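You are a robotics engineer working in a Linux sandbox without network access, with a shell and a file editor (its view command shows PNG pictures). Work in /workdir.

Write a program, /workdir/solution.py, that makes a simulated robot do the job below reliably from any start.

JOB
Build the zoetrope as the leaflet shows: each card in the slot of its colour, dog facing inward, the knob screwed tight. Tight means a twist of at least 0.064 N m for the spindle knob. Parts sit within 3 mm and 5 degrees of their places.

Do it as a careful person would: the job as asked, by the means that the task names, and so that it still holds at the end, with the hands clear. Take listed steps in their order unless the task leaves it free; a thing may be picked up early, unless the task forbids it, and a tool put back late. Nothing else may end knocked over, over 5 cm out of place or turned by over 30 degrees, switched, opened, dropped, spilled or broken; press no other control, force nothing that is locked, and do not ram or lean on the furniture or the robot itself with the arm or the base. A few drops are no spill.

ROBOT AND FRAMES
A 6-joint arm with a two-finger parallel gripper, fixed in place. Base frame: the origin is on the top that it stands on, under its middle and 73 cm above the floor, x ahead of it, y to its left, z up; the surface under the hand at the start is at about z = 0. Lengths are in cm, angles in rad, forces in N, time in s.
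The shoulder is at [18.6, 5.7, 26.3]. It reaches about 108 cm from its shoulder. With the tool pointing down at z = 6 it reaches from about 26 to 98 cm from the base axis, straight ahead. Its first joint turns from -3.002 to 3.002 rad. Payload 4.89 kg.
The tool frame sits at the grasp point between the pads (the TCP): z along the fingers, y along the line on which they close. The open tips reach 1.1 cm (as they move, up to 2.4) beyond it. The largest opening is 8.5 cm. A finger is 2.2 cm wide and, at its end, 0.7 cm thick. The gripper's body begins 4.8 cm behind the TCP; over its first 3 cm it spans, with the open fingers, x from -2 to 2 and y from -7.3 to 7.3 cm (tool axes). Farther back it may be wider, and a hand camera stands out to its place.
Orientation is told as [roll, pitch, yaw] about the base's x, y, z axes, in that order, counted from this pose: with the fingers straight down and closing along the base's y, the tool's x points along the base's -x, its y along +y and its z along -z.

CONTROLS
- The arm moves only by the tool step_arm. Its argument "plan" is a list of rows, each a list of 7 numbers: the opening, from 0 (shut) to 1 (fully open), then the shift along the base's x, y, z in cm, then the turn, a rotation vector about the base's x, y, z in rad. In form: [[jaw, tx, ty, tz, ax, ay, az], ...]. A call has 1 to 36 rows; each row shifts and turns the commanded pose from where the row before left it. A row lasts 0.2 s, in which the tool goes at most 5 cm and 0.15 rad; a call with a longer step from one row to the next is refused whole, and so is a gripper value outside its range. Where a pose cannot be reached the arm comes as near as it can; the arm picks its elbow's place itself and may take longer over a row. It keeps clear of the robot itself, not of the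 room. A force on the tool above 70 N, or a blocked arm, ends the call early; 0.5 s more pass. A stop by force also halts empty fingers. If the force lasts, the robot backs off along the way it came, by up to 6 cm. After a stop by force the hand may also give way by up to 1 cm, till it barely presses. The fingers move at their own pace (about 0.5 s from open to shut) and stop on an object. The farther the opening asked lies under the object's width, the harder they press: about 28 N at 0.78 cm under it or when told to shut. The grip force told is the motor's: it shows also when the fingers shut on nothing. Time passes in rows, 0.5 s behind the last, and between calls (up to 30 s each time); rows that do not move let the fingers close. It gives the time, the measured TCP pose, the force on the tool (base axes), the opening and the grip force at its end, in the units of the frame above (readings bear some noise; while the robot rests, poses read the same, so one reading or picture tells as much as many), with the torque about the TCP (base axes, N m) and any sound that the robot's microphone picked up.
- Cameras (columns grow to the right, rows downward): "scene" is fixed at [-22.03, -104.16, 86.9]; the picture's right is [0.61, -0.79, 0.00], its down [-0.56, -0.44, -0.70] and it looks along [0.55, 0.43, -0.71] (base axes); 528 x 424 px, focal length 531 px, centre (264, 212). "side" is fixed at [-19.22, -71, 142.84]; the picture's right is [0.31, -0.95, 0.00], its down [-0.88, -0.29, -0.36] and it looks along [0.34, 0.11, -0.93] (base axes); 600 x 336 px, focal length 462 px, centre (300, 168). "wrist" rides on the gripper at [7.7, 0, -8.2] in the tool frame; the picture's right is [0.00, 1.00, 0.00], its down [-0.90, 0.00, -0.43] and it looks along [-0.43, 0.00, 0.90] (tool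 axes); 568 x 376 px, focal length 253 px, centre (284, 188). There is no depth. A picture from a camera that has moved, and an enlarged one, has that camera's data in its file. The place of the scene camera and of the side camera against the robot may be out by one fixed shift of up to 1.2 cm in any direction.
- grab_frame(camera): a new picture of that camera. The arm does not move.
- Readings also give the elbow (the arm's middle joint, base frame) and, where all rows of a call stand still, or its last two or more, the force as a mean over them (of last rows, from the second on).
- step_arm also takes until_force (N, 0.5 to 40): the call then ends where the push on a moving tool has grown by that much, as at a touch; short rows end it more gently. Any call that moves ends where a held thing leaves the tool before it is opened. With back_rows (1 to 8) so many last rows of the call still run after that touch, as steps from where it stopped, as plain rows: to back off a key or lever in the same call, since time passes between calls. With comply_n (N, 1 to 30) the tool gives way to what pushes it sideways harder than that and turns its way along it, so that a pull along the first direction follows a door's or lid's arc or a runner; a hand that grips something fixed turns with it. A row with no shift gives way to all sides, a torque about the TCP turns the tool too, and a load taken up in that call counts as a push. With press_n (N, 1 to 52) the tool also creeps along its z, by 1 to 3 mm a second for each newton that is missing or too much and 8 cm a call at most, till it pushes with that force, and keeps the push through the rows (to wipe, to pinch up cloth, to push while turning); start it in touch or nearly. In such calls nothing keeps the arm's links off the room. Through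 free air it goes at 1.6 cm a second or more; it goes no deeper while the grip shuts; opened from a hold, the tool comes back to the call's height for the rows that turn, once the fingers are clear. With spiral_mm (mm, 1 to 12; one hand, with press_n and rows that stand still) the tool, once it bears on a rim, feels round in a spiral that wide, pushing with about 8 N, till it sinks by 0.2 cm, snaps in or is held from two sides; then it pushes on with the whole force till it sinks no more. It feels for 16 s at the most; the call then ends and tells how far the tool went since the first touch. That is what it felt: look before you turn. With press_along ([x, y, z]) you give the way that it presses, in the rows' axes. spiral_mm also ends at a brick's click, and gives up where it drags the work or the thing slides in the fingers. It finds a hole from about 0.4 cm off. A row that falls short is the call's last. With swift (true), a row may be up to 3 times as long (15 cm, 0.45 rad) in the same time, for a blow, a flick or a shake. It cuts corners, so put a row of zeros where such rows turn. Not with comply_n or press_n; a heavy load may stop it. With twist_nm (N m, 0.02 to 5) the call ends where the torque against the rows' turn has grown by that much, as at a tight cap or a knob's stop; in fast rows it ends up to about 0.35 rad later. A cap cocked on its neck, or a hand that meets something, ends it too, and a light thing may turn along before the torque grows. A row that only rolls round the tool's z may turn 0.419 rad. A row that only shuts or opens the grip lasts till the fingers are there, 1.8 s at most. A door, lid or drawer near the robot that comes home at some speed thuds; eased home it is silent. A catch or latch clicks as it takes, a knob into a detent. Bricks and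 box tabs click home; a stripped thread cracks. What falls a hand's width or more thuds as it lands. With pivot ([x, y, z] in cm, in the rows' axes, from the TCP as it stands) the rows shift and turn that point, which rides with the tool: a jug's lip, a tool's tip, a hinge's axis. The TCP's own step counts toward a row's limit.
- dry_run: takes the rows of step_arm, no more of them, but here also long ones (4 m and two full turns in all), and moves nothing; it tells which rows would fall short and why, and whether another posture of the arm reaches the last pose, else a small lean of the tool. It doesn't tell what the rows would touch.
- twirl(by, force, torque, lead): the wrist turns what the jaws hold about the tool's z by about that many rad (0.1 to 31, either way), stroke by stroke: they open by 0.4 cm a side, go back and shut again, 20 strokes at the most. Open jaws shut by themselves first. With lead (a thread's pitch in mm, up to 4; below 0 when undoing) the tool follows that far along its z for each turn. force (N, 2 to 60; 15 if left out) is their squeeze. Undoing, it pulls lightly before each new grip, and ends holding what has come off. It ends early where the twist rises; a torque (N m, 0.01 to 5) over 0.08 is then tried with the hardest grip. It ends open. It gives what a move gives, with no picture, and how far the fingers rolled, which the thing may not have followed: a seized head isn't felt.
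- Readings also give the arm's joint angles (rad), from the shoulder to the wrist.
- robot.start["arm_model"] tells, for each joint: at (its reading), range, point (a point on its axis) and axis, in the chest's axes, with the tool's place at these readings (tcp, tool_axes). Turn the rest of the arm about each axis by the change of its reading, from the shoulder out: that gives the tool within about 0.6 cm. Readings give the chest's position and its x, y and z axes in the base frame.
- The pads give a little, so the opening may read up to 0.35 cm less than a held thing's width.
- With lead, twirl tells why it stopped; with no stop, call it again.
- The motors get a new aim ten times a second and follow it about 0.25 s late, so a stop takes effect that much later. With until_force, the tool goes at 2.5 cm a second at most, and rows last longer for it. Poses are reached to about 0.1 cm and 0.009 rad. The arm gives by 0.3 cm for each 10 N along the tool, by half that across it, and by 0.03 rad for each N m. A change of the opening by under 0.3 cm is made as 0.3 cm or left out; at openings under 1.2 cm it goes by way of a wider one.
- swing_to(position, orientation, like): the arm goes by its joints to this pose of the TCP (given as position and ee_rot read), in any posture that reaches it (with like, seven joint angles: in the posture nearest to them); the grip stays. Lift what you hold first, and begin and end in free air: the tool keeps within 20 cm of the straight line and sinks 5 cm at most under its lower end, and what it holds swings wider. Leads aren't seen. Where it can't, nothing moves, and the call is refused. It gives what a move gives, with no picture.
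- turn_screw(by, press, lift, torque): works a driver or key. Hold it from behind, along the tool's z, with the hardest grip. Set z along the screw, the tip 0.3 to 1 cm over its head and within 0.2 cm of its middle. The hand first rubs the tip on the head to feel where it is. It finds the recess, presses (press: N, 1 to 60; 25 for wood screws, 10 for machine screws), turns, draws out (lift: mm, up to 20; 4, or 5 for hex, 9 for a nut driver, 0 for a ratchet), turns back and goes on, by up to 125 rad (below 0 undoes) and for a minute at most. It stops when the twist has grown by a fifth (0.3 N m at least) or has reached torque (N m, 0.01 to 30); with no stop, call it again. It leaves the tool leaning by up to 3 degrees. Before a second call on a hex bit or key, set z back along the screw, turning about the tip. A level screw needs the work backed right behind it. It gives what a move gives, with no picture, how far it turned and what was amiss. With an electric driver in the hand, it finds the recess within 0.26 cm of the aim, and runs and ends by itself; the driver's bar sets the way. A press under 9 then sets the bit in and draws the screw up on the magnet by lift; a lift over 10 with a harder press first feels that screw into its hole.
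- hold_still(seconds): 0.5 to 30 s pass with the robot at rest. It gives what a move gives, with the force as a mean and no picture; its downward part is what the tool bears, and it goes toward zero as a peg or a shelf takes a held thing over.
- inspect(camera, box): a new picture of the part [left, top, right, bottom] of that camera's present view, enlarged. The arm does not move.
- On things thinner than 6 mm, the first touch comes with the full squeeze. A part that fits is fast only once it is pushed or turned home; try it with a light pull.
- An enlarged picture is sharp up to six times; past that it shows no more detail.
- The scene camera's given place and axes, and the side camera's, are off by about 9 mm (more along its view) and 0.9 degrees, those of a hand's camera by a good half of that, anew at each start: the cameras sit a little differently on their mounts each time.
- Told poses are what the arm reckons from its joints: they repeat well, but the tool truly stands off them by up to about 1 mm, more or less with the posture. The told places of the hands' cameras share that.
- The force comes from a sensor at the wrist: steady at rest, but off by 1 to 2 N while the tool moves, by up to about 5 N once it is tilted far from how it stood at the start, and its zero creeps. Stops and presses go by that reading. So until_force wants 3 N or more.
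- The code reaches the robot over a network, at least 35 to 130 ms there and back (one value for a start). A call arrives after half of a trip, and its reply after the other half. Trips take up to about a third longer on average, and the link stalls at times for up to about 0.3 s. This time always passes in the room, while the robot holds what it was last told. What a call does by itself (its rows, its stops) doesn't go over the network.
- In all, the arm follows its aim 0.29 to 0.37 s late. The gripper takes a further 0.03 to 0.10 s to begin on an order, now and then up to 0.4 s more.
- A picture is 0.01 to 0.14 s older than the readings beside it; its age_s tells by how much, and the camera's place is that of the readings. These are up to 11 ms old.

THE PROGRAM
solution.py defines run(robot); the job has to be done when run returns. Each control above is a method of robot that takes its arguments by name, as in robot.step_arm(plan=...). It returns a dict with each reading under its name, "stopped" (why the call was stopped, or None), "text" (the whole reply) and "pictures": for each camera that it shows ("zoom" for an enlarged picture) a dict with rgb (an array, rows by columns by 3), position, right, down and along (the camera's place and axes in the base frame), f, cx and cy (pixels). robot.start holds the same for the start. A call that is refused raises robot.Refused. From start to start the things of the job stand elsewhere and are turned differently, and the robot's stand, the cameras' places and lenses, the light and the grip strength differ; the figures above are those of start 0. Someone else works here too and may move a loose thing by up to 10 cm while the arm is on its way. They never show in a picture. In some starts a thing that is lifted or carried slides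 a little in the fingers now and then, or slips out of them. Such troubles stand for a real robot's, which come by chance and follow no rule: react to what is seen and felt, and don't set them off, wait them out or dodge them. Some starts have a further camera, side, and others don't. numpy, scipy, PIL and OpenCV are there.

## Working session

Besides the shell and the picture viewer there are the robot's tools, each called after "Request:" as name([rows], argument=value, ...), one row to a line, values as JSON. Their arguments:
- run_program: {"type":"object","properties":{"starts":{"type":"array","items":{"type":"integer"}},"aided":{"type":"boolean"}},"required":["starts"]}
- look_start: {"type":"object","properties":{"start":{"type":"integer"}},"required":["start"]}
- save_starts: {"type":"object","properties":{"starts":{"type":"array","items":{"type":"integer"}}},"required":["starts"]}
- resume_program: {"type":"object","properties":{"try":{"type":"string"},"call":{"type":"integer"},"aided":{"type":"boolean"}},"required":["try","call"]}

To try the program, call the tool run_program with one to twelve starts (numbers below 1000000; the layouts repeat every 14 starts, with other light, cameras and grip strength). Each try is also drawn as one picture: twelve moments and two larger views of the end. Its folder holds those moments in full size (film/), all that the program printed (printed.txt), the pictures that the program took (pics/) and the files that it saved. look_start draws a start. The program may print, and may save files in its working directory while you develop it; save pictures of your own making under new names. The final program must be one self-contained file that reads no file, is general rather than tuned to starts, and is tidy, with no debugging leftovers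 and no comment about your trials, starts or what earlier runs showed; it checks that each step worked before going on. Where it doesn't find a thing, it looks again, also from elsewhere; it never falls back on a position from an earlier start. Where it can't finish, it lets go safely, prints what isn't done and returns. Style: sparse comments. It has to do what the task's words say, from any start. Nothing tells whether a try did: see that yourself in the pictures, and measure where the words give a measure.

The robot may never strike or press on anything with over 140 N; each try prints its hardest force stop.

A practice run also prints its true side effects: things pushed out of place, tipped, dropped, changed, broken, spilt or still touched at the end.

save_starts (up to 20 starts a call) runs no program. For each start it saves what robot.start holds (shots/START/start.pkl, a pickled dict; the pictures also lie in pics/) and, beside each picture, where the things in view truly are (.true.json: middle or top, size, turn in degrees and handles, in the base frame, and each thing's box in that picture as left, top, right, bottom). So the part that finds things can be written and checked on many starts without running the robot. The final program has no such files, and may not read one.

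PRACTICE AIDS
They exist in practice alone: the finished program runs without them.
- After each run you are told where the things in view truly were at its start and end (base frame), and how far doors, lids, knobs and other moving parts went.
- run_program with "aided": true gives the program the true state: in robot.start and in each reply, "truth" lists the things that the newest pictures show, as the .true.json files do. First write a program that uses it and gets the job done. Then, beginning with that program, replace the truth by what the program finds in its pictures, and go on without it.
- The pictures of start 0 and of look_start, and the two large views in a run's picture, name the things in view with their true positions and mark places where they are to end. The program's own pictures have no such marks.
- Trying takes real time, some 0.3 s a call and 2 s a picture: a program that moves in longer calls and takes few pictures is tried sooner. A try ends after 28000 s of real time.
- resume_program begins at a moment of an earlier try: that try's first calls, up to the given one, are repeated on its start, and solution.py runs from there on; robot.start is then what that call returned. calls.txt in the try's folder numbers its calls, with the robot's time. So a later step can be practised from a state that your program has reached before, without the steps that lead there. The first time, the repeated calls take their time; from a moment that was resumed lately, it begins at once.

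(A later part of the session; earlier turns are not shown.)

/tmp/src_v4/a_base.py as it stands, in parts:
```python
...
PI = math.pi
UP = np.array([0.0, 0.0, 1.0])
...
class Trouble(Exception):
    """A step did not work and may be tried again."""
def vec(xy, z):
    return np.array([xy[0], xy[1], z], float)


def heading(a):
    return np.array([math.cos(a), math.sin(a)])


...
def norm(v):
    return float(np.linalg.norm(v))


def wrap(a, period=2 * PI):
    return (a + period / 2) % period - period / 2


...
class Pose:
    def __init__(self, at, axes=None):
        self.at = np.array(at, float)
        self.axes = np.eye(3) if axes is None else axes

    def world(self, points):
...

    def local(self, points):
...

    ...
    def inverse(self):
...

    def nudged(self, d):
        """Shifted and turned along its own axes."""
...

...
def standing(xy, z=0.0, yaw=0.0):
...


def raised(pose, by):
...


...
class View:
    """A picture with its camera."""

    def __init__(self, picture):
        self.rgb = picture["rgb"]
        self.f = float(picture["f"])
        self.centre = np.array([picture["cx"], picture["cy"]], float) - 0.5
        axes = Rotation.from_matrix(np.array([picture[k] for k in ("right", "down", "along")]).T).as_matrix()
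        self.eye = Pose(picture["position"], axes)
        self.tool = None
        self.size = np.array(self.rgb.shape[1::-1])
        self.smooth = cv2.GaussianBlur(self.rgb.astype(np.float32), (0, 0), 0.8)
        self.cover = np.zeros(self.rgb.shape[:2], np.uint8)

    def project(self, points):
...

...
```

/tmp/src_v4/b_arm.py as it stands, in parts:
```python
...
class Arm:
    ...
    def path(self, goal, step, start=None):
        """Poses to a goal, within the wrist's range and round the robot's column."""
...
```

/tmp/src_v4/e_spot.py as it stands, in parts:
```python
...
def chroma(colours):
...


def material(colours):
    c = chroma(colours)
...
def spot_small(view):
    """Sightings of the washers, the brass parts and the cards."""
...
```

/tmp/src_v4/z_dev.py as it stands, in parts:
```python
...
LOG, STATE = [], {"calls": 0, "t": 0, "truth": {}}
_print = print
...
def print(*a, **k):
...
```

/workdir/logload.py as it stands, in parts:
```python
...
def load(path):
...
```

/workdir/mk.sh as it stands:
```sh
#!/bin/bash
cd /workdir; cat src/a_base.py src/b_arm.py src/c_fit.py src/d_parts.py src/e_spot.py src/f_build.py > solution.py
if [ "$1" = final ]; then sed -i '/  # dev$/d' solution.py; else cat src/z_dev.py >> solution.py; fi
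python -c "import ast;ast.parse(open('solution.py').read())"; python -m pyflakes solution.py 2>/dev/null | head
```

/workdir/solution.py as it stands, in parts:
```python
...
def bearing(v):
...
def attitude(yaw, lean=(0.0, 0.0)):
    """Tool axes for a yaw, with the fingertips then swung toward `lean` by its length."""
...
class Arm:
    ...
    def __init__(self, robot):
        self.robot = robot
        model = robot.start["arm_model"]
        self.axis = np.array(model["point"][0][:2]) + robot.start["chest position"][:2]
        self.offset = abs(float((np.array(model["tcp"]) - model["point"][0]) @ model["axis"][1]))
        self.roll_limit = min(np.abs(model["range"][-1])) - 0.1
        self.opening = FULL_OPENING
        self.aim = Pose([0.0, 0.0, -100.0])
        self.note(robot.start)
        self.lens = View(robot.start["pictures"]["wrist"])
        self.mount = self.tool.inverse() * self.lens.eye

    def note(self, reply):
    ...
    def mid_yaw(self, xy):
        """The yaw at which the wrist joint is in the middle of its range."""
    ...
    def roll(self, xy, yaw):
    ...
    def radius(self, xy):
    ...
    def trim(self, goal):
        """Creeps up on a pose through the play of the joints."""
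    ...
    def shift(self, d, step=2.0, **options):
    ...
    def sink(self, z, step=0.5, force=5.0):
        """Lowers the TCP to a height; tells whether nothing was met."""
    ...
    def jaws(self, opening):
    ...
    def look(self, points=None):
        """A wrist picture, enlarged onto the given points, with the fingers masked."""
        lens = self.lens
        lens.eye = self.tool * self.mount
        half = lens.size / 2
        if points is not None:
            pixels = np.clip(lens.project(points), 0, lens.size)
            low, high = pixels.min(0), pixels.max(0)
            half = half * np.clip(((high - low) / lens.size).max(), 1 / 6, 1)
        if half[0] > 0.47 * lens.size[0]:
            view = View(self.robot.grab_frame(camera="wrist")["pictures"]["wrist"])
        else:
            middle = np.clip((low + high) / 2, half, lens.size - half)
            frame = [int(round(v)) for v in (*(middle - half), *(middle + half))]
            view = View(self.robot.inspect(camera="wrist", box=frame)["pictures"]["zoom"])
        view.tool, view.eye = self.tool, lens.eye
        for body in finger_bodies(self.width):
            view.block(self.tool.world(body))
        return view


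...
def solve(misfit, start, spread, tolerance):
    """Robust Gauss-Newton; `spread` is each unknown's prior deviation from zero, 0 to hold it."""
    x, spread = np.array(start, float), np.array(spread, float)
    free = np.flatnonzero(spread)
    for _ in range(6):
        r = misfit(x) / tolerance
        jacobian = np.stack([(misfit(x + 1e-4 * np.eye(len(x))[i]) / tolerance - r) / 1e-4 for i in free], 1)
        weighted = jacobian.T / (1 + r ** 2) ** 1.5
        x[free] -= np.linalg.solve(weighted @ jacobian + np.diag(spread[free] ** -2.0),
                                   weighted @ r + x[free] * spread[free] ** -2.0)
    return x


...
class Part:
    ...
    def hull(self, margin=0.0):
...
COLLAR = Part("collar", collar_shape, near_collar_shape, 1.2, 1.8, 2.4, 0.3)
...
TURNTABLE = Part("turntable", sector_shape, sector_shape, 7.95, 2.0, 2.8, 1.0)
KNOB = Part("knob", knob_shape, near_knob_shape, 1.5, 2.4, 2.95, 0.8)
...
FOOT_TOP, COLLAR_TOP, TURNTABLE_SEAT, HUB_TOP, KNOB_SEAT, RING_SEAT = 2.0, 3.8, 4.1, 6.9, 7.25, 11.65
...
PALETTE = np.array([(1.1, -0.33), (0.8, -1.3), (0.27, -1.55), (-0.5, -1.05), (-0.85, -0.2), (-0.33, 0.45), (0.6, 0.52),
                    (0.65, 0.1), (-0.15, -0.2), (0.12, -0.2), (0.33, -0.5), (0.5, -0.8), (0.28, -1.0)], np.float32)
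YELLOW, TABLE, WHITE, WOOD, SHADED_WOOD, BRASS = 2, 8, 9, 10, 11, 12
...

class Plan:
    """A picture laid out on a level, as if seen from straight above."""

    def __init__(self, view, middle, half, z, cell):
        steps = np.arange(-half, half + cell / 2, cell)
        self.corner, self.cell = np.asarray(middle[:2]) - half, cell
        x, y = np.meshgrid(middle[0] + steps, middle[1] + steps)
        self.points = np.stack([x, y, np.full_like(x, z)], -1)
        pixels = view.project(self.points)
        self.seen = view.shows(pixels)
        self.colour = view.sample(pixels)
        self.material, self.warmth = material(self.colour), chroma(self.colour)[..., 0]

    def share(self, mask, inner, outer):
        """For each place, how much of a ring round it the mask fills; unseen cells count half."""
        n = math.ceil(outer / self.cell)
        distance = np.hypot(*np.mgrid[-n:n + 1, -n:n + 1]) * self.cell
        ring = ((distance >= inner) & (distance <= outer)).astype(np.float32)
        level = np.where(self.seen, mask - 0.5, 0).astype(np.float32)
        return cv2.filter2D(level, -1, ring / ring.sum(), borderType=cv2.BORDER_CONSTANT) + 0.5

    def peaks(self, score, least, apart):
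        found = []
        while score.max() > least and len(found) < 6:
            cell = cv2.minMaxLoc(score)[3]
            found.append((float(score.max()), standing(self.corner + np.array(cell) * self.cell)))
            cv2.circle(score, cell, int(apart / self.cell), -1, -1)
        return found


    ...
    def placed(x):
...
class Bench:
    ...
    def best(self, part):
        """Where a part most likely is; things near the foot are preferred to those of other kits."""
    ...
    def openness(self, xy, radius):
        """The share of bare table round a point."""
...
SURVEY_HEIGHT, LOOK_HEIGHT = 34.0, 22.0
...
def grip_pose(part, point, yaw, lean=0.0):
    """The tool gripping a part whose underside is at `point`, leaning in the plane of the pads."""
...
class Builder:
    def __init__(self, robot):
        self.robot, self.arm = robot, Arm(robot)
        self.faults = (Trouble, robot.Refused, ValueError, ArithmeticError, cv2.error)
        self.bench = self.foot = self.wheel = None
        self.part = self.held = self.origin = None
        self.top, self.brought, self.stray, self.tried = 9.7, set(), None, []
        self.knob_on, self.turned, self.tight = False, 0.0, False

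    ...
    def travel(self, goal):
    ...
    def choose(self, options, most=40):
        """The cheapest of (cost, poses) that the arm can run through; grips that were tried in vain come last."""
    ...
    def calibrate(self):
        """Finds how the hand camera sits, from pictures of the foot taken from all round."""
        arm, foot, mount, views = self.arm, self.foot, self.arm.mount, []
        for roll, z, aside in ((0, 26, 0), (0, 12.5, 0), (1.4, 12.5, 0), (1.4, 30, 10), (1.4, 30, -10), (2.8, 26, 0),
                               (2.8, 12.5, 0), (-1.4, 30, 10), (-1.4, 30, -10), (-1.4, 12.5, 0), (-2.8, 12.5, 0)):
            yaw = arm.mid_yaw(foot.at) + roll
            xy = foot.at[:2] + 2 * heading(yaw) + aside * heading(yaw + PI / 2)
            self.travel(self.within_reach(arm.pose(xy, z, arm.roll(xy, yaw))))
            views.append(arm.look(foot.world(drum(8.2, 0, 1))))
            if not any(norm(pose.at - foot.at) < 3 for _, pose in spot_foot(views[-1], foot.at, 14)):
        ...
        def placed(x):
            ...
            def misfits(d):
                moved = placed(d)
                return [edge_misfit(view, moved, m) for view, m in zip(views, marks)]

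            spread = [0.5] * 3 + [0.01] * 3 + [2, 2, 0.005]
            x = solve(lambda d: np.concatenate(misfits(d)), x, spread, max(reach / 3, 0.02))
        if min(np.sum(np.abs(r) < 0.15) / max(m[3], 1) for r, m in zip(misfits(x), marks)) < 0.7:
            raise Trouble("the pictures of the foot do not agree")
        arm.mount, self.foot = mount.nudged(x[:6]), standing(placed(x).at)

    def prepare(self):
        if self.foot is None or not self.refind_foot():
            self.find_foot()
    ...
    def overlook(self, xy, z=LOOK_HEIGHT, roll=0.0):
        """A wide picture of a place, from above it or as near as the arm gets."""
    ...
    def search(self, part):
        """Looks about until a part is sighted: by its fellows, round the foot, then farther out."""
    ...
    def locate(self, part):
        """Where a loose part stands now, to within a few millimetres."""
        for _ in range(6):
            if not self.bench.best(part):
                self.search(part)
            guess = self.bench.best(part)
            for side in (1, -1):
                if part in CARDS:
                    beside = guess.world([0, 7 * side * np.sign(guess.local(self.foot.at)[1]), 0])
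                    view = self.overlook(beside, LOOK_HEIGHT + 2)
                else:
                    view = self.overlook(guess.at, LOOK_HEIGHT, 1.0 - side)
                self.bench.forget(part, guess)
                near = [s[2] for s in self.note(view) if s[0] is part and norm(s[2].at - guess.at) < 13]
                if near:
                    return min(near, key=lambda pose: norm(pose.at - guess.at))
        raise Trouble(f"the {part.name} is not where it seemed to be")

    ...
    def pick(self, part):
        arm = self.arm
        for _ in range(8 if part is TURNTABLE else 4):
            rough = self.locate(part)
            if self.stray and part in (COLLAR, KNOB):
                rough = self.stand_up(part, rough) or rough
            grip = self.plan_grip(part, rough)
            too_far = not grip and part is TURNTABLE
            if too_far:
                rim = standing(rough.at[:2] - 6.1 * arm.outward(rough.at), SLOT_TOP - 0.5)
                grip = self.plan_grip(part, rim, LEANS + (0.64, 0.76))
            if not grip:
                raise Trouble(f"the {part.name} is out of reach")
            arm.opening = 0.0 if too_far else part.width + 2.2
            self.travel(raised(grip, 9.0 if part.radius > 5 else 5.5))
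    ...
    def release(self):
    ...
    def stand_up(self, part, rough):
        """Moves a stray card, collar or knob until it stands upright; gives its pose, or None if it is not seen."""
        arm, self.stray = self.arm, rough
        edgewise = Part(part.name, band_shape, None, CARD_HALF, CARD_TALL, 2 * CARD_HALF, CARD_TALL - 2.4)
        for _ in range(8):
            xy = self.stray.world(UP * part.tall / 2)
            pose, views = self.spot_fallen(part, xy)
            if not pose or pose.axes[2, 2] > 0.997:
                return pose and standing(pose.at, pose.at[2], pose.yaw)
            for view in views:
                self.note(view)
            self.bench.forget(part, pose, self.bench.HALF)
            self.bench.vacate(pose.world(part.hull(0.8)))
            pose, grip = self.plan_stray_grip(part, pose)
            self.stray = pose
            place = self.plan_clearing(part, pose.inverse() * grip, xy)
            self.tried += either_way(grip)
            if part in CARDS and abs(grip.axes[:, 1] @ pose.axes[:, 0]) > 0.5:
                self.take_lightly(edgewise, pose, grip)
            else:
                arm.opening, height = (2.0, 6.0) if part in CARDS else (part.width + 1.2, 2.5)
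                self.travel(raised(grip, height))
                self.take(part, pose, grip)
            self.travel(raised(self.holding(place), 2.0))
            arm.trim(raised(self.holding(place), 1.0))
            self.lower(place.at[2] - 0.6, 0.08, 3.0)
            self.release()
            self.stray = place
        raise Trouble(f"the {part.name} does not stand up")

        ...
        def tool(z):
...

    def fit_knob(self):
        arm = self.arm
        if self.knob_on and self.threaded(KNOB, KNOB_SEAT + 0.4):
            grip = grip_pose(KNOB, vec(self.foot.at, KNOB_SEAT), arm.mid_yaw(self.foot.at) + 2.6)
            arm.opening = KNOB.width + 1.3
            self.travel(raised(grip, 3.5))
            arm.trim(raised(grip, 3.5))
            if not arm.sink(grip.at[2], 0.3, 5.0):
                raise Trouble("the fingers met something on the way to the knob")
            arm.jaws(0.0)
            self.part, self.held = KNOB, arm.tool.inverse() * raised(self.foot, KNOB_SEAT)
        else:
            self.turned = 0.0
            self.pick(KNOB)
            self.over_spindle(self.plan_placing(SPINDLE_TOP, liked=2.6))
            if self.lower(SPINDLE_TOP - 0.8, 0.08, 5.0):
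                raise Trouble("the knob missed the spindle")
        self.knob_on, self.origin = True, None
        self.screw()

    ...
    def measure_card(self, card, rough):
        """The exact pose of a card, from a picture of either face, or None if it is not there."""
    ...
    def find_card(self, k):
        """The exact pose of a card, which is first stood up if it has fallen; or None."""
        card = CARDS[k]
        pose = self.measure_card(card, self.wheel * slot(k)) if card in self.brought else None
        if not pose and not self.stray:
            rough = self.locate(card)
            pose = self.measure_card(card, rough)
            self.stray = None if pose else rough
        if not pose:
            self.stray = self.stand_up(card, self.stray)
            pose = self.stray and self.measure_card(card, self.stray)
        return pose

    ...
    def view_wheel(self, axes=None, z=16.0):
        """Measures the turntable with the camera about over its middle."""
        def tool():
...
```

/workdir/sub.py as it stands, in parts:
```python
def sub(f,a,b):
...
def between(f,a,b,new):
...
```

```bash
cd /workdir && cat > evald.py <<'E'
# detection rates of the small parts in the early wide wrist pictures of all tries
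import sys,json,glob,cv2,numpy as np,os,collections,importlib,pickle
from multiprocessing import Pool
sys.path.insert(0,'/workdir')
S=importlib.import_module(sys.argv[1])
def layout(n):
    things={}
    for s in range(n%14,54,14):
        for f in glob.glob(f'shots/{s}/pics/*.true.json'):
            j=json.load(open(f)); j=j if isinstance(j,list) else j['things']
            for t in j: things[(t['name'],)+tuple(np.round(t['centre']).tolist())]=np.array(t['centre'])
    return things
LAY=[layout(n) for n in range(14)]
def one(d):
    n=int(d.split('start')[1]); out=[]; false=collections.Counter()
    fs=sorted(glob.glob(d+'/pics/*_wrist.json'),key=lambda f:int(os.path.basename(f).split('_')[0]))
    fs=[f for f in fs if 40<int(os.path.basename(f).split('_')[0])<140][:9]
    for f in fs:
        j=json.load(open(f)); j['rgb']=cv2.imread(f[:-4]+'png')[...,::-1].copy(); V=S.View(j)
        if not 28<V.eye.at[2]<45: continue
        found=S.spot_small(V)
        for key,c in LAY[n%14].items():
            parts={'nylon washer':[S.WASHER],'spindle knob':[S.KNOB],'picture card':S.CARDS}.get(key[0])
            p=V.project(c)
            if parts and 40<p[0]<V.size[0]-40 and 40<p[1]<230 and np.linalg.norm(c[:2]-V.eye.at[:2])<22:
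                out.append((d[5:],key,any(np.linalg.norm(q.at[:2]-c[:2])<2.5 for part in parts for _,q in found[part]),os.path.basename(f)[:3]))
        ws=[c for k,c in LAY[n%14].items() if k[0]=='nylon washer']
        false['washer']+=sum(min(np.linalg.norm(q.at[:2]-c[:2]) for c in ws)>3 for _,q in found[S.WASHER]); false['views']+=1
    return out,false
if __name__=='__main__':
    ds=[d for d in sorted(glob.glob('runs/*_start*')) if d[5:8] in ('040','042','043','052','061','067','068') or 69<=int(d[5:8])]
    with Pool(2) as P: res=P.map(one,ds)
    rows=[r for o,_ in res for r in o]; print(sum((f for _,f in res),collections.Counter()))
    for name in ('nylon washer','spindle knob','picture card'):
        by=collections.defaultdict(list)
        for d,key,ok,f in rows:
            if key[0]==name: by[d,key].append((ok,f))
        print(name,len(by),round(np.mean([ok for v in by.values() for ok,_ in v]),3))
        bad=sorted((round(np.mean([o for o,_ in v]),2),len(v),k[0],k[1][1:3],[f for o,f in v if not o]) for k,v in by.items() if len(v)>=2)
        for b in bad[:7]: print('   ',b)
E
python - <<'E'
import json,glob
j=json.load(open(glob.glob('/workdir/shots/1/pics/*.true.json')[0])); print(type(j), str(j)[:300])
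E
time python evald.py final_v4 | cut -c1-150
```

```text
<class 'dict'> {'time_s': 0.0, 'things': [{'name': 'zoetrope foot', 'centre': [29.4, -48.2, 4.1], 'size': [12.8, 12.8, 8.2], 'yaw': -11.0, 'tilt': 0, 'foot_top_z': [0.0, 8.2], 'box': [23, 0, 129, 71]}, {'name': 'picture card', 'centre': [24.7, -33.7, 5.5], 'size': [5.0, 0.3, 7.8], 'yaw': -78.0, 'tilt': 0, 'foot_to
Counter({'views': 517, 'washer': np.int64(76)})
nylon washer 146 0.988
    (np.float64(0.5), 2, '040_start71', (19.0, -66.0), ['137'])
    (np.float64(0.5), 2, '067_start139', (73.0, -50.0), ['126'])
    (np.float64(0.67), 3, '040_start67', (10.0, -72.0), ['136'])
    (np.float64(0.67), 3, '043_start111', (71.0, -44.0), ['125'])
    (np.float64(1.0), 2, '040_start68', (69.0, -43.0), [])
    (np.float64(1.0), 2, '040_start69', (73.0, -50.0), [])
    (np.float64(1.0), 2, '040_start70', (21.0, -79.0), [])
spindle knob 58 0.995
    (np.float64(0.8), 5, '052_start120', (24.0, -61.0), ['060'])
    (np.float64(1.0), 2, '040_start66', (19.0, -47.0), [])
    (np.float64(1.0), 2, '040_start67', (28.0, -37.0), [])
    (np.float64(1.0), 2, '042_start75', (32.0, -54.0), [])
    (np.float64(1.0), 2, '042_start81', (28.0, -37.0), [])
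    (np.float64(1.0), 2, '043_start108', (19.0, -47.0), [])
    (np.float64(1.0), 2, '043_start109', (28.0, -37.0), [])
picture card 345 0.861
    (np.float64(0.25), 4, '043_start104', (34.0, -76.0), ['064', '067', '071'])
    (np.float64(0.25), 4, '067_start145', (30.0, -70.0), ['082', '090', '094'])
    (np.float64(0.33), 3, '052_start119', (55.0, -14.0), ['057', '064'])
    (np.float64(0.33), 3, '061_start126', (40.0, -69.0), ['063', '076'])
    (np.float64(0.33), 3, '067_start142', (50.0, -1.0), ['057', '064'])
    (np.float64(0.33), 3, '068_start154', (40.0, -69.0), ['060', '073'])
    (np.float64(0.5), 2, '040_start66', (35.0, -62.0), ['062'])
real	0m8.450s
user	0m13.314s
sys	0m2.620s
```

```bash
cd /workdir && cat > /tmp/t4.py <<'E'
import sys; sys.argv=['x','final_v4']; sys.path.insert(0,'/workdir')
from evald import *
np.set_printoptions(precision=2,suppress=True,linewidth=150)
def one(d):
    n=int(d.split('start')[1]); T=[];W=[];D=[]
    fs=sorted(glob.glob(d+'/pics/*_wrist.json'),key=lambda f:int(os.path.basename(f).split('_')[0]))
    fs=[f for f in fs if 40<int(os.path.basename(f).split('_')[0])<260]
    for f in fs:
        j=json.load(open(f)); j['rgb']=cv2.imread(f[:-4]+'png')[...,::-1].copy(); V=S.View(j)
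        if not 28<V.eye.at[2]<45: continue
        m=S.material(V.smooth); m[260:]=0
        T.append(np.median(S.chroma(V.smooth[m==S.TABLE]),0))
        for key,c in LAY[n%14].items():
            p=V.project(c)
            if key[0]=='nylon washer' and 40<p[0]<V.size[0]-40 and 40<p[1]<230 and np.linalg.norm(c[:2]-V.eye.at[:2])<22:
                x,y=p.round().astype(int); patch=V.smooth[y-12:y+13,x-12:x+13].reshape(-1,3)
                ok=(S.chroma(patch)[:,0]>0.0); 
                if ok.sum()<100: continue
                patch=patch[ok]; o=np.argsort(-patch[:,2]); w=np.median(patch[o[:40]],0); wd=np.median(patch[o[-40:]],0)
                if w[2]>1.7*wd[2]+8: W.append([*S.chroma(w),w[1]]); D.append(S.chroma(wd))
    if not W: return None
    W=np.array(W)
    return [n,*np.median(T,0),*np.median(W,0)[:2],*W[W[:,1].argmin()],*np.median(D,0)]
ds=[d for d in sorted(glob.glob('runs/*_start*')) if d[5:8] in ('042','043','052','061','067','068')]
with Pool(2) as P: a=np.array([r for r in P.map(one,ds) if r])
print(len(a)); print(np.percentile(a[:,1:],[0,5,50,95,100],axis=0)); print('corr r',np.corrcoef(a[:,1],a[:,3])[0,1],'b',np.corrcoef(a[:,2],a[:,4])[0,1])
print(np.percentile(a[:,3:5]-a[:,1:3],[0,5,50,95,100],axis=0).T)
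print(a[np.argsort(a[:,6])[:6]])
E
python /tmp/t4.py
```

```text
72
[[ -0.21  -0.26   0.05  -0.29   0.07  -0.62  57.67   0.25  -0.69]
 [ -0.2   -0.24   0.06  -0.22   0.11  -0.58  60.5    0.27  -0.61]
 [ -0.16  -0.2    0.11  -0.15   0.17  -0.24 112.13   0.34  -0.48]
 [ -0.09  -0.16   0.17  -0.1    0.39  -0.16 169.73   0.4   -0.37]
 [ -0.08  -0.14   0.24  -0.07   0.44  -0.09 192.34   0.47  -0.33]]
corr r 0.8655588905667243 b 0.7183627267367495
[[ 0.24  0.25  0.26  0.3   0.33]
 [-0.05 -0.01  0.06  0.07  0.08]]
[[103.    -0.15  -0.22   0.18  -0.26   0.4   -0.62  60.36   0.39  -0.66]
 [159.    -0.09  -0.25   0.24  -0.29   0.44  -0.62  57.67   0.47  -0.69]
 [117.    -0.14  -0.24   0.17  -0.27   0.39  -0.61  73.31   0.42  -0.66]
 [131.    -0.14  -0.21   0.11  -0.13   0.4   -0.59  64.64   0.35  -0.5 ]
 [111.    -0.2   -0.14   0.06  -0.07   0.39  -0.56  60.39   0.28  -0.37]
 [121.    -0.13  -0.2    0.14  -0.17   0.41  -0.56  72.56   0.35  -0.4 ]]
```

```bash
cd /workdir && cat > /tmp/ed.py <<'E'
from sub import *
sub(A,'''    def __init__(self, picture):
        self.rgb = picture["rgb"]
''','''    def __init__(self, picture, gains=1.0):
        self.rgb = picture["rgb"]
''')
sub(A,'''        self.smooth = cv2.GaussianBlur(self.rgb.astype(np.float32), (0, 0), 0.8)
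''','''        balanced = np.where(self.rgb > 248, self.rgb, np.minimum(self.rgb * gains, 255))
        self.smooth = cv2.GaussianBlur(balanced.astype(np.float32), (0, 0), 0.8)
''')
sub(B,'''        self.mount = self.tool.inverse() * self.lens.eye
''','''        self.mount, self.gains = self.tool.inverse() * self.lens.eye, np.ones(3)
''')
sub(B,'''["pictures"]["wrist"])
        else:''','''["pictures"]["wrist"], self.gains)
        else:''')
sub(B,'''["pictures"]["zoom"])''','''["pictures"]["zoom"], self.gains)''')
sub(E,'''class Plan:''','''def white_balance(views):
    """The gains that take a camera's colour cast off the table."""
    colours = np.concatenate([view.smooth[view.cover == 0][::20] for view in views])
    table = colours[(material(colours) == TABLE) & (colours[:, 1] > 50)]
    cast = np.median(chroma(table), 0) - PALETTE[TABLE] if len(table) else np.zeros(2)
    return np.exp(-np.insert(np.clip(cast, -0.12, 0.12), 1, 0.0))


class Plan:''')
sub(F,'''        arm.mount, self.foot = mount.nudged(x[:6]), standing(placed(x).at)
''','''        arm.mount, self.foot = mount.nudged(x[:6]), standing(placed(x).at)
        arm.gains = arm.gains * white_balance(views)
        print("   gains", arm.gains)  # dev
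''')
sub(F,'''"""Finds how the hand camera sits, from pictures of the foot taken from all round."""''','''"""Finds how the hand camera sits and how it tints, from pictures of the foot taken from all round."""''')
sub(F,'''        for _ in range(6):
            if not self.bench.best(part):
                self.search(part)''','''        for missed in range(6):
            if not self.bench.best(part):
                self.search(part)''')
sub(F,'''                    beside = guess.world([0, 7 * side * np.sign(guess.local(self.foot.at)[1]), 0])
                    view = self.overlook(beside, LOOK_HEIGHT + 2)
                else:
                    view = self.overlook(guess.at, LOOK_HEIGHT, 1.0 - side)
''','''                    beside = guess.world([0, 7 * side * np.sign(guess.local(self.foot.at)[1]), 0])
                    view = self.overlook(beside, LOOK_HEIGHT + 2 + 2 * missed, wrap(2.1 * missed))
                else:
                    view = self.overlook(guess.at, LOOK_HEIGHT + 2.4 * missed, wrap(1.0 - side - 1.1 * missed))
''')
sub(F,'''            rough = self.locate(part)
            if self.stray and part in (COLLAR, KNOB):''','''            rough = self.locate(part)
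            if self.make_room(part, rough):
                rough = self.locate(part)
            if self.stray and part in (COLLAR, KNOB):''')
sub(F,'''            if not pose or pose.axes[2, 2] > 0.997:
''','''            if pose and self.make_room(part, pose):
                self.stray = pose
                continue
            if not pose or pose.axes[2, 2] > 0.997:
''')
sub(F,'''            rough = self.locate(card)
            pose = self.measure_card(card, rough)
''','''            rough = self.locate(card)
            self.make_room(card, rough)
            pose = self.measure_card(card, rough)
''')
between(F,'''            grip = grip_pose(KNOB, vec(self.foot.at, KNOB_SEAT)''','''            self.part, self.held = KNOB, arm.tool''','''            self.clasp(KNOB, grip_pose(KNOB, vec(self.foot.at, KNOB_SEAT), arm.mid_yaw(self.foot.at) + 2.6))
''')
sub(F,'''    def fit_knob(self):
''','''    def clasp(self, part, grip):
        """Shuts the jaws on a part that sits on the spindle."""
        self.arm.opening = part.width + 1.3
        self.travel(raised(grip, 3.5))
        self.arm.trim(raised(grip, 3.5))
        if not self.arm.sink(grip.at[2], 0.3, 5.0):
            raise Trouble(f"the fingers met something on the way to the {part.name}")
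        self.arm.jaws(0.0)

    def make_room(self, part, pose):
        """Slides the stand off a part that is too near the turntable to be taken; tells whether it did."""
        def gap(middle):
            apart = np.linalg.norm(np.vstack([centre, corners])[:, :2] - middle[:2], axis=1)
            return min(apart[0] - 1.7, apart[1:].min()) - TURNTABLE.radius

        centre, corners = pose.world(UP * part.tall / 2), pose.world(part.hull())
        on_top = centre[2] > TURNTABLE_SEAT and norm(centre[:2] - self.foot.at[:2]) < TURNTABLE.radius
        if not self.wheel or on_top or part is TURNTABLE or gap(self.foot.at) > 1.5 or self.slides == 3:
            return False
        self.view_wheel()
        handle, seat = (KNOB, KNOB_SEAT) if self.tight else (TURNTABLE, TURNTABLE_SEAT)
        obstacles, options = self.bench.obstacles(self.foot.at, TURNTABLE.radius + 0.5), []
        for angle, side in itertools.product(np.arange(24) * PI / 12, (PI / 2, -PI / 2)):
            way = vec(4.0 * heading(angle), 0)
            apart = np.linalg.norm(obstacles[:, :2] - (self.foot.at + way)[:2], axis=1)
            cost = 0.1 * np.maximum(TURNTABLE.radius + 2 - apart, 0).sum() - gap(self.foot.at + way)
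            grip = grip_pose(handle, vec(self.foot.at, seat), angle + side)
            if gap(self.foot.at + way) > gap(self.foot.at) + 1.5:
                options.append((cost + 0.1 * abs(self.arm.roll(grip.at, angle + side)), [grip, Pose(way) * grip]))
        chosen = self.choose(options)
        if not chosen:
            return False
        self.slides += 1
        self.clasp(handle, chosen[0])
        self.arm.shift(chosen[1].at - chosen[0].at, 0.25, until_force=15.0)
        print("   slid", chosen[1].at - chosen[0].at, self.arm.tool.at - chosen[0].at, self.arm.force)  # dev
        self.foot = standing(self.arm.tool.at)
        self.wheel = standing(self.foot.at, TURNTABLE_SEAT, self.wheel.yaw)
        self.release()
        self.view_wheel()
        return True

    def fit_knob(self):
''')
sub(F,"self.knob_on, self.turned, self.tight = False, 0.0, False","self.knob_on, self.turned, self.tight, self.slides = False, 0.0, False, 0")
E
PYTHONPATH=.:$PYTHONPATH python /tmp/ed.py && ./mk.sh final && awk 'length>120' solution.py; grep -n "def standing" -A4 src/a_base.py; grep -n "^def wrap" -A3 src/a_base.py; sed -n '255,285p' runs/068_start150/calls.txt | tr '\n' ';'
```

```text
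97:def standing(xy, z=0.0, yaw=0.0):
98-    return Pose(vec(xy, z), turn(UP * yaw))
99-
100-
101-def raised(pose, by):
37:def wrap(a, period=2 * PI):
38-    return (a + period / 2) % period - period / 2
39-
40-
255 301.1 s dry_run;256 304.4 s step_arm;257 307.1 s step_arm;258 307.2 s inspect;259 309.2 s step_arm;260 310.3 s step_arm;261 311.4 s step_arm;262 312.6 s step_arm;263 314.0 s step_arm;264 315.3 s step_arm;265 321.8 s step_arm;266 323.3 s step_arm;267 324.6 s step_arm;268 324.7 s dry_run;269 327.6 s step_arm;270 327.7 s grab_frame;271 328.1 s dry_run;272 332.2 s step_arm;273 332.3 s grab_frame;274 332.5 s dry_run;275 337.2 s step_arm;276 337.3 s grab_frame;277 337.6 s dry_run;278 340.0 s step_arm;279 342.6 s step_arm;280 342.8 s inspect;281 344.2 s step_arm;282 345.3 s step_arm;283 346.4 s step_arm;284 347.5 s step_arm;285 348.6 s step_arm;
```

```bash
cd /workdir && cat > src/x_crowd.py <<'E'

STATE["extra"] = 2000
_prepare = Builder.prepare
def prepare(self):
    _prepare(self)
    if STATE.get("crowded"): return
    STATE["crowded"] = 1
    things = {}
    for tag, pic, t, k in LOG:
        for th in k.get("truth") or []: things[(th["name"], *np.round(np.array(th["centre"][:2]) / 3))] = th
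    things = [t for t in things.values() if "foot" not in t["name"] and "picture" not in t["name"] and "washer" not in t["name"]]
    def gap(t, xy):
        d = xy - np.array(t["centre"][:2])
        if "rack" in t["name"] or "block" in t["name"] or "leaflet" in t["name"]:
            y = math.radians(t["yaw"]); l = np.abs([d @ heading(y), d @ heading(y + PI / 2)])
            return norm(np.maximum(l - np.array(t["size"][:2]) / 2, 0)) - 6.4
        return norm(d) - t["size"][0] / 2 - 6.4
    wanted = WANT[int(round(self.foot.at[0] * 7)) % len(WANT)]
    best = None
    for t in things:
        for a in np.arange(72) * PI / 36:
            for s in np.arange(0.5, 10.1, 0.25):
                xy = self.foot.at[:2] + s * heading(a)
                if min(gap(o, xy) for o in things) < 0.9 or self.bench.openness(xy, 7.0) < 0.25: break
                if not 38 < self.arm.radius(xy) < 72: break
                aim = norm(xy - t["centre"][:2])
                c = gap(t, xy) + 0.1 * aim + 3 * (wanted not in t["name"]) + 9 * any(n in t["name"] for n in ("collar", "leaflet", "turntable"))
                if best is None or c < best[0]: best = c, t, xy
    _, t, xy = best
    _print("CROWD", t["name"], round(gap(t, xy), 1), np.round(xy - self.foot.at[:2], 1))
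    arm = self.arm; way = vec(xy - self.foot.at[:2], 0); yaw = bearing(way) + PI / 2
    yaw += PI if abs(arm.roll(self.foot.at, yaw)) > PI / 2 else 0
    grip = Pose(vec(self.foot.at, 6.0), attitude(yaw)); arm.opening = 3.0
    self.travel(grip); arm.jaws(0.0); arm.shift(way, 0.25); print("dragged", arm.force); self.release()
    self.bench = None; self.foot = standing(xy)
    _prepare(self)
Builder.prepare = prepare
_pr = print
def print(*a, **k):
    _pr(*a, **k)
    if str(a[0]).strip().startswith(("slid", "Trouble")): _print(*a)
WANT = ("knob", "block", "rack", "ring", "rack")
E
./mk.sh && cat src/x_crowd.py >> solution.py; python -c "import ast;ast.parse(open('/workdir/solution.py').read())"
```

```text
(no output)
```

Request:
run_program(starts=[0,1,2,5,10,12], aided=true)

```text
start 0: the program ran to its end; ended at 74 s after 74 calls; force stops 0; side effects: none; picture: runs/069_start0/film.png
truly, at the start (base frame, cm): zoetrope foot middle [30.5, -55.3, 4.1], turned 112.0 degrees; picture card middle [34.9, -38.5, 5.5], turned -89.0 degrees; picture card middle [39.6, -68.7, 5.5], turned -90.0 degrees; picture card middle [39.7, -30.4, 5.5], turned -89.0 degrees; picture card middle [44.6, -76.7, 5.5], turned -90.0 degrees; picture card middle [34.7, -30.5, 5.5], turned -89.0 degrees; picture card middle [44.6, -68.7, 5.5], turned -90.0 degrees; picture card middle [39.6, -76.7, 5.5], turned -90.0 degrees; picture card middle [39.9, -38.4, 5.5], turned -89.0 degrees; slotted turntable middle [37.5, -93.0, 1.4], turned 8.0 degrees; rim ring middle [33.5, -13.5, 0.7], turned 114.0 degrees; bearing collar middle [17.6, -33.8, 0.9], turned -31.0 degrees; nylon washer middle [24.6, -74.5, 2.3], turned 55.0 degrees; nylon washer middle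 [21.4, -79.1, 2.3], turned 55.0 degrees; spindle knob middle [42.9, -60.7, 1.2], turned -108.0 degrees; card rack middle [37.3, -34.5, 1.5], turned -89.0 degrees
truly, at the end (base frame, cm): zoetrope foot middle [37.3, -49.9, 4.1], turned 112.0 degrees; picture card middle [34.9, -38.5, 5.5], turned -89.0 degrees; picture card middle [39.6, -68.7, 5.5], turned -90.0 degrees; picture card middle [39.7, -30.4, 5.5], turned -89.0 degrees; picture card middle [44.6, -76.7, 5.5], turned -90.0 degrees; picture card middle [34.7, -30.5, 5.5], turned -89.0 degrees; picture card middle [44.6, -68.7, 5.5], turned -90.0 degrees; picture card middle [39.6, -76.7, 5.5], turned -90.0 degrees; picture card middle [39.9, -38.4, 5.5], turned -89.0 degrees; slotted turntable middle [37.5, -93.0, 1.4], turned 8.0 degrees; rim ring middle [33.5, -13.5, 0.7], turned 114.0 degrees; bearing collar middle [17.6, -33.8, 0.9], turned -31.0 degrees; nylon washer middle [24.6, -74.5, 2.3], turned 55.0 degrees; nylon washer middle [21.4, -79.1, 2.3], turned 55.0 degrees; spindle knob middle [42.9, -60.7, 1.2], turned -108.0 degrees; leaflet middle [58.1, -58.7, 13.3], turned -91.0 degrees
Trouble with the foot: the foot has moved
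CRASH

start 1: the program ran to its end; ended at 61 s after 61 calls; force stops 0; side effects: none; picture: runs/069_start1/film.png
truly, at the start (base frame, cm): zoetrope foot middle [29.4, -48.2, 4.1], turned -11.0 degrees; picture card middle [24.7, -33.7, 5.5], turned -78.0 degrees; picture card middle [29.6, -64.4, 5.5], turned -77.0 degrees; picture card middle [27.9, -24.9, 5.5], turned -78.0 degrees; picture card middle [36.2, -71.0, 5.5], turned -77.0 degrees; picture card middle [23.0, -25.9, 5.5], turned -78.0 degrees; picture card middle [34.4, -63.2, 5.5], turned -77.0 degrees; picture card middle [31.4, -72.2, 5.5], turned -77.0 degrees; picture card middle [29.6, -32.7, 5.5], turned -78.0 degrees; slotted turntable middle [43.8, -89.9, 1.4], turned -118.0 degrees; rim ring middle [28.8, -7.1, 0.7], turned 178.0 degrees; bearing collar middle [45.5, -57.6, 0.9], turned -47.0 degrees; nylon washer middle [18.6, -66.2, 2.3], turned 102.0 degrees; nylon washer middle [19.8, -71.7, 2.3], turned 102.0 degrees; spindle knob middle [15.2, -59.5, 1.2], turned -63.0 degrees; card rack middle [26.3, -29.3, 1.5], turned -78.0 degrees
truly, at the end (base frame, cm): zoetrope foot middle [29.4, -48.2, 4.1], turned -11.0 degrees; picture card middle [24.7, -33.7, 5.5], turned -78.0 degrees; picture card middle [29.6, -64.4, 5.5], turned -77.0 degrees; picture card middle [27.9, -24.9, 5.5], turned -78.0 degrees; picture card middle [36.2, -71.0, 5.5], turned -77.0 degrees; picture card middle [23.0, -25.9, 5.5], turned -78.0 degrees; picture card middle [34.4, -63.2, 5.5], turned -77.0 degrees; picture card middle [31.4, -72.2, 5.5], turned -77.0 degrees; picture card middle [29.6, -32.7, 5.5], turned -78.0 degrees; slotted turntable middle [43.8, -89.9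, 1.4], turned -118.0 degrees; rim ring middle [28.8, -7.1, 0.7], turned 178.0 degrees; bearing collar middle [45.5, -57.6, 0.9], turned -47.0 degrees; nylon washer middle [18.6, -66.2, 2.3], turned 102.0 degrees; nylon washer middle [19.8, -71.7, 2.3], turned 102.0 degrees; spindle knob middle [15.2, -59.5, 1.2], turned -63.0 degrees; card rack middle [26.3, -29.3, 1.5], turned -78.0 degrees
CRASH

start 2: the program ran to its end; ended at 60 s after 61 calls; force stops 0; side effects: none; picture: runs/069_start2/film.png
truly, at the start (base frame, cm): zoetrope foot middle [51.8, -19.1, 4.1], turned -39.0 degrees; picture card middle [49.6, -0.8, 5.5], turned -59.0 degrees; picture card middle [68.0, -24.5, 5.5], turned -39.0 degrees; picture card middle [49.8, 8.6, 5.5], turned -59.0 degrees; picture card middle [77.4, -25.7, 5.5], turned -39.0 degrees; picture card middle [45.5, 6.1, 5.5], turned -59.0 degrees; picture card middle [71.1, -20.6, 5.5], turned -39.0 degrees; picture card middle [74.2, -29.6, 5.5], turned -39.0 degrees; picture card middle [53.9, 1.8, 5.5], turned -59.0 degrees; slotted turntable middle [90.3, -39.2, 1.4], turned 166.0 degrees; rim ring middle [29.2, 17.0, 0.7], turned 136.0 degrees; bearing collar middle [57.4, -5.3, 0.9], turned -129.0 degrees; nylon washer middle [44.4, -35.2, 2.3], turned 154.0 degrees; nylon washer middle [49.4, -37.6, 2.3], turned 154.0 degrees; spindle knob middle [63.8, -13.0, 1.2], turned 37.0 degrees; peg block middle [46.9, -36.4, 1.3], turned -26.0 degrees
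truly, at the end (base frame, cm): zoetrope foot middle [51.8, -19.1, 4.1], turned -39.0 degrees; picture card middle [49.6, -0.8, 5.5], turned -59.0 degrees; picture card middle [68.0, -24.5, 5.5], turned -39.0 degrees; picture card middle [49.8, 8.6, 5.5], turned -59.0 degrees; picture card middle [77.4, -25.7, 5.5], turned -39.0 degrees; picture card middle [45.5, 6.1, 5.5], turned -59.0 degrees; picture card middle [71.1, -20.6, 5.5], turned -39.0 degrees; picture card middle [74.2, -29.6, 5.5], turned -39.0 degrees; picture card middle [53.9, 1.8, 5.5], turned -59.0 degrees; slotted turntable middle [90.3, -39.2, 1.4], turned 166.0 degrees; rim ring middle [29.2, 17.0, 0.7], turned 136.0 degrees; bearing collar middle [57.4, -5.3, 0.9], turned -129.0 degrees; nylon washer middle [44.4, -35.2, 2.3], turned 154.0 degrees; nylon washer middle [49.4, -37.6, 2.3], turned 154.0 degrees; spindle knob middle [63.8, -13.0, 1.2], turned 37.0 degrees; peg block middle [46.9, -36.4, 1.3], turned -26.0 degrees
CRASH

start 5: the program ran to its end; ended at 63 s after 61 calls; force stops 0; side effects: none; picture: runs/069_start5/film.png
truly, at the start (base frame, cm): zoetrope foot middle [16.0, -54.8, 4.1], turned -55.0 degrees; picture card middle [29.3, -42.8, 5.5], turned -93.0 degrees; picture card middle [29.8, -70.2, 5.5], turned -93.0 degrees; picture card middle [34.7, -35.1, 5.5], turned -93.0 degrees; picture card middle [34.4, -78.4, 5.5], turned -93.0 degrees; picture card middle [29.7, -34.8, 5.5], turned -93.0 degrees; picture card middle [34.8, -70.4, 5.5], turned -93.0 degrees; picture card middle [29.5, -78.2, 5.5], turned -93.0 degrees; picture card middle [34.3, -43.1, 5.5], turned -93.0 degrees; slotted turntable middle [14.7, -96.6, 1.4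], turned -53.0 degrees; rim ring middle [31.8, -17.6, 0.7], turned -143.0 degrees; bearing collar middle [31.0, -62.7, 0.9], turned 107.0 degrees; nylon washer middle [21.4, -72.4, 2.3], turned 93.0 degrees; nylon washer middle [21.7, -78.0, 2.3], turned 93.0 degrees; spindle knob middle [31.7, -53.6, 1.2], turned -14.0 degrees; card rack middle [32.0, -39.0, 1.5], turned -93.0 degrees
truly, at the end (base frame, cm): zoetrope foot middle [16.0, -54.8, 4.1], turned -55.0 degrees; picture card middle [29.3, -42.8, 5.5], turned -93.0 degrees; picture card middle [29.8, -70.2, 5.5], turned -93.0 degrees; picture card middle [34.7, -35.1, 5.5], turned -93.0 degrees; picture card middle [34.4, -78.4, 5.5], turned -93.0 degrees; picture card middle [29.7, -34.8, 5.5], turned -93.0 degrees; picture card middle [34.8, -70.4, 5.5], turned -93.0 degrees; picture card middle [29.5, -78.2, 5.5], turned -93.0 degrees; picture card middle [34.3, -43.1, 5.5], turned -93.0 degrees; slotted turntable middle [14.7, -96.6, 1.4], turned -53.0 degrees; rim ring middle [31.8, -17.6, 0.7], turned -143.0 degrees; bearing collar middle [31.0, -62.7, 0.9], turned 107.0 degrees; nylon washer middle [21.4, -72.4, 2.3], turned 93.0 degrees; nylon washer middle [21.7, -78.0, 2.3], turned 93.0 degrees; spindle knob middle [31.7, -53.6, 1.2], turned -14.0 degrees; peg block middle [21.5, -75.2, 1.3], turned -87.0 degrees
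CRASH

start 10: the program ran to its end; ended at 65 s after 62 calls; force stops 0; side effects: none; picture: runs/069_start10/film.png
truly, at the start (base frame, cm): zoetrope foot middle [35.8, -44.2, 4.1], turned 175.0 degrees; picture card middle [29.5, -31.7, 5.5], turned -90.0 degrees; picture card middle [34.8, -62.1, 5.5], turned -120.0 degrees; picture card middle [34.5, -23.8, 5.5], turned -90.0 degrees; picture card middle [35.2, -71.5, 5.5], turned -120.0 degrees; picture card middle [29.5, -23.7, 5.5], turned -90.0 degrees; picture card middle [39.2, -64.6, 5.5], turned -120.0 degrees; picture card middle [30.9, -69.0, 5.5], turned -120.0 degrees; picture card middle [34.5, -31.8, 5.5], turned -90.0 degrees; slotted turntable middle [36.6, -88.9, 1.4], turned 113.0 degrees; rim ring middle [48.6, -16.9, 0.7], turned 87.0 degrees; bearing collar middle [23.2, -27.0, 0.9], turned 13.0 degrees; nylon washer middle [21.0, -62.8, 2.3], turned 92.0 degrees; nylon washer middle [21.2, -68.4, 2.3], turned 92.0 degrees; spindle knob middle [19.3, -47.2, 1.2], turned -45.0 degrees; peg block middle [21.1, -65.6, 1.3], turned -88.0 degrees
truly, at the end (base frame, cm): zoetrope foot middle [35.8, -44.2, 4.1], turned 175.0 degrees; picture card middle [29.5, -31.7, 5.5], turned -90.0 degrees; picture card middle [34.8, -62.1, 5.5], turned -120.0 degrees; picture card middle [34.5, -23.8, 5.5], turned -90.0 degrees; picture card middle [35.2, -71.5, 5.5], turned -120.0 degrees; picture card middle [29.5, -23.7, 5.5], turned -90.0 degrees; picture card middle [39.2, -64.6, 5.5], turned -120.0 degrees; picture card middle [30.9, -69.0, 5.5], turned -120.0 degrees; picture card middle [34.5, -31.8, 5.5], turned -90.0 degrees; slotted turntable middle [36.6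, -88.9, 1.4], turned 113.0 degrees; rim ring middle [48.6, -16.9, 0.7], turned 87.0 degrees; bearing collar middle [23.2, -27.0, 0.9], turned 13.0 degrees; nylon washer middle [21.0, -62.8, 2.3], turned 92.0 degrees; nylon washer middle [21.2, -68.4, 2.3], turned 92.0 degrees; spindle knob middle [19.3, -47.2, 1.2], turned -45.0 degrees; leaflet middle [56.3, -49.1, 13.3], turned -86.0 degrees
CRASH

start 12: the program ran to its end; ended at 57 s after 60 calls; force stops 0; side effects: none; picture: runs/069_start12/film.png
truly, at the start (base frame, cm): zoetrope foot middle [50.8, -31.4, 4.1], turned -49.0 degrees; picture card middle [44.1, -14.5, 5.5], turned -14.0 degrees; picture card middle [67.8, -25.0, 5.5], turned -50.0 degrees; picture card middle [37.6, -7.7, 5.5], turned -14.0 degrees; picture card middle [76.8, -27.8, 5.5], turned -50.0 degrees; picture card middle [36.3, -12.5, 5.5], turned -14.0 degrees; picture card middle [71.7, -21.7, 5.5], turned -50.0 degrees; picture card middle [73.0, -31.1, 5.5], turned -50.0 degrees; picture card middle [45.3, -9.7, 5.5], turned -14.0 degrees; slotted turntable middle [94.5, -46.1, 1.4], turned 64.0 degrees; rim ring middle [25.9, 7.9, 0.7], turned -79.0 degrees; bearing collar middle [34.9, -26.9, 0.9], turned -1.0 degrees; nylon washer middle [65.4, -38.7, 2.3], turned 127.0 degrees; nylon washer middle [68.8, -43.1, 2.3], turned 127.0 degrees; spindle knob middle [50.9, -5.3, 1.2], turned 123.0 degrees; peg block middle [67.1, -40.9, 1.3], turned -53.0 degrees
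truly, at the end (base frame, cm): zoetrope foot middle [50.8, -31.4, 4.1], turned -49.0 degrees; picture card middle [44.1, -14.5, 5.5], turned -14.0 degrees; picture card middle [67.8, -25.0, 5.5], turned -50.0 degrees; picture card middle [37.6, -7.7, 5.5], turned -14.0 degrees; picture card middle [76.8, -27.8, 5.5], turned -50.0 degrees; picture card middle [36.3, -12.5, 5.5], turned -14.0 degrees; picture card middle [71.7, -21.7, 5.5], turned -50.0 degrees; picture card middle [73.0, -31.1, 5.5], turned -50.0 degrees; picture card middle [45.3, -9.7, 5.5], turned -14.0 degrees; slotted turntable middle [94.5, -46.1, 1.4], turned 64.0 degrees; rim ring middle [25.9, 7.9, 0.7], turned -79.0 degrees; bearing collar middle [34.9, -26.9, 0.9], turned -1.0 degrees; nylon washer middle [65.4, -38.7, 2.3], turned 127.0 degrees; nylon washer middle [68.8, -43.1, 2.3], turned 127.0 degrees; spindle knob middle [50.9, -5.3, 1.2], turned 123.0 degrees; peg block middle [67.1, -40.9, 1.3], turned -53.0 degrees
CRASH
```

```bash
cd /workdir && tail -9 runs/069_start1/dev.txt | cut -c1-200; grep -h gains runs/069_*/dev.txt
```

```text
  File "solution.py", line 1965, in attempt
    step(*arguments)
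    ~~~~^^^^^^^^^^^^
  File "solution.py", line 2107, in prepare
    _, t, xy = best
    ^^^^^^^^
TypeError: cannot unpack non-iterable NoneType object

[61 60s] cpu 2
[59 58s]    gains [1.01 1.   0.99]
[46 46s]    gains [1.02 1.   0.98]
[47 50s]    gains [0.99 1.   1.02]
[45 43s]    gains [1.01 1.   1.03]
[46 45s]    gains [1.04 1.   1.01]
[46 47s]    gains [1.01 1.   0.97]
```

```bash
cd /workdir && sed -i 's/ or self.bench.openness(xy, 7.0) < 0.25: break/ or cv2.pointPolygonTest(self.bench.outline, tuple(xy), True) < 7: break/' src/x_crowd.py && ./mk.sh && cat src/x_crowd.py >> solution.py; python - <<'E'
import pickle
L=pickle.load(open('/workdir/runs/069_start10/log.pkl','rb'))
s=set()
for tag,p,t,k in L:
    for th in k.get('truth') or []:
        if 'picture' not in th['name'] and th['name'] not in s: s.add(th['name']); print(th['name'],th['centre'],th['size'],th['yaw'])
E
```

```text
zoetrope foot [35.8, -44.2, 4.1] [12.8, 12.8, 8.2] 175.0
slotted turntable [36.6, -88.9, 1.4] [15.8, 15.8, 2.8] 113.0
rim ring [48.6, -16.9, 0.7] [16.2, 16.2, 1.3] 87.0
bearing collar [23.2, -27.0, 0.9] [2.4, 2.4, 1.8] 13.0
nylon washer [21.0, -62.8, 2.3] [2.6, 2.6, 0.3] 92.0
spindle knob [19.3, -47.2, 1.2] [3.0, 3.0, 2.4] -45.0
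leaflet [56.3, -49.1, 13.3] [42.0, 19.3, 26.5] -86.0
card rack [32.0, -27.7, 1.5] [14.8, 8.4, 3.0] -90.0
```

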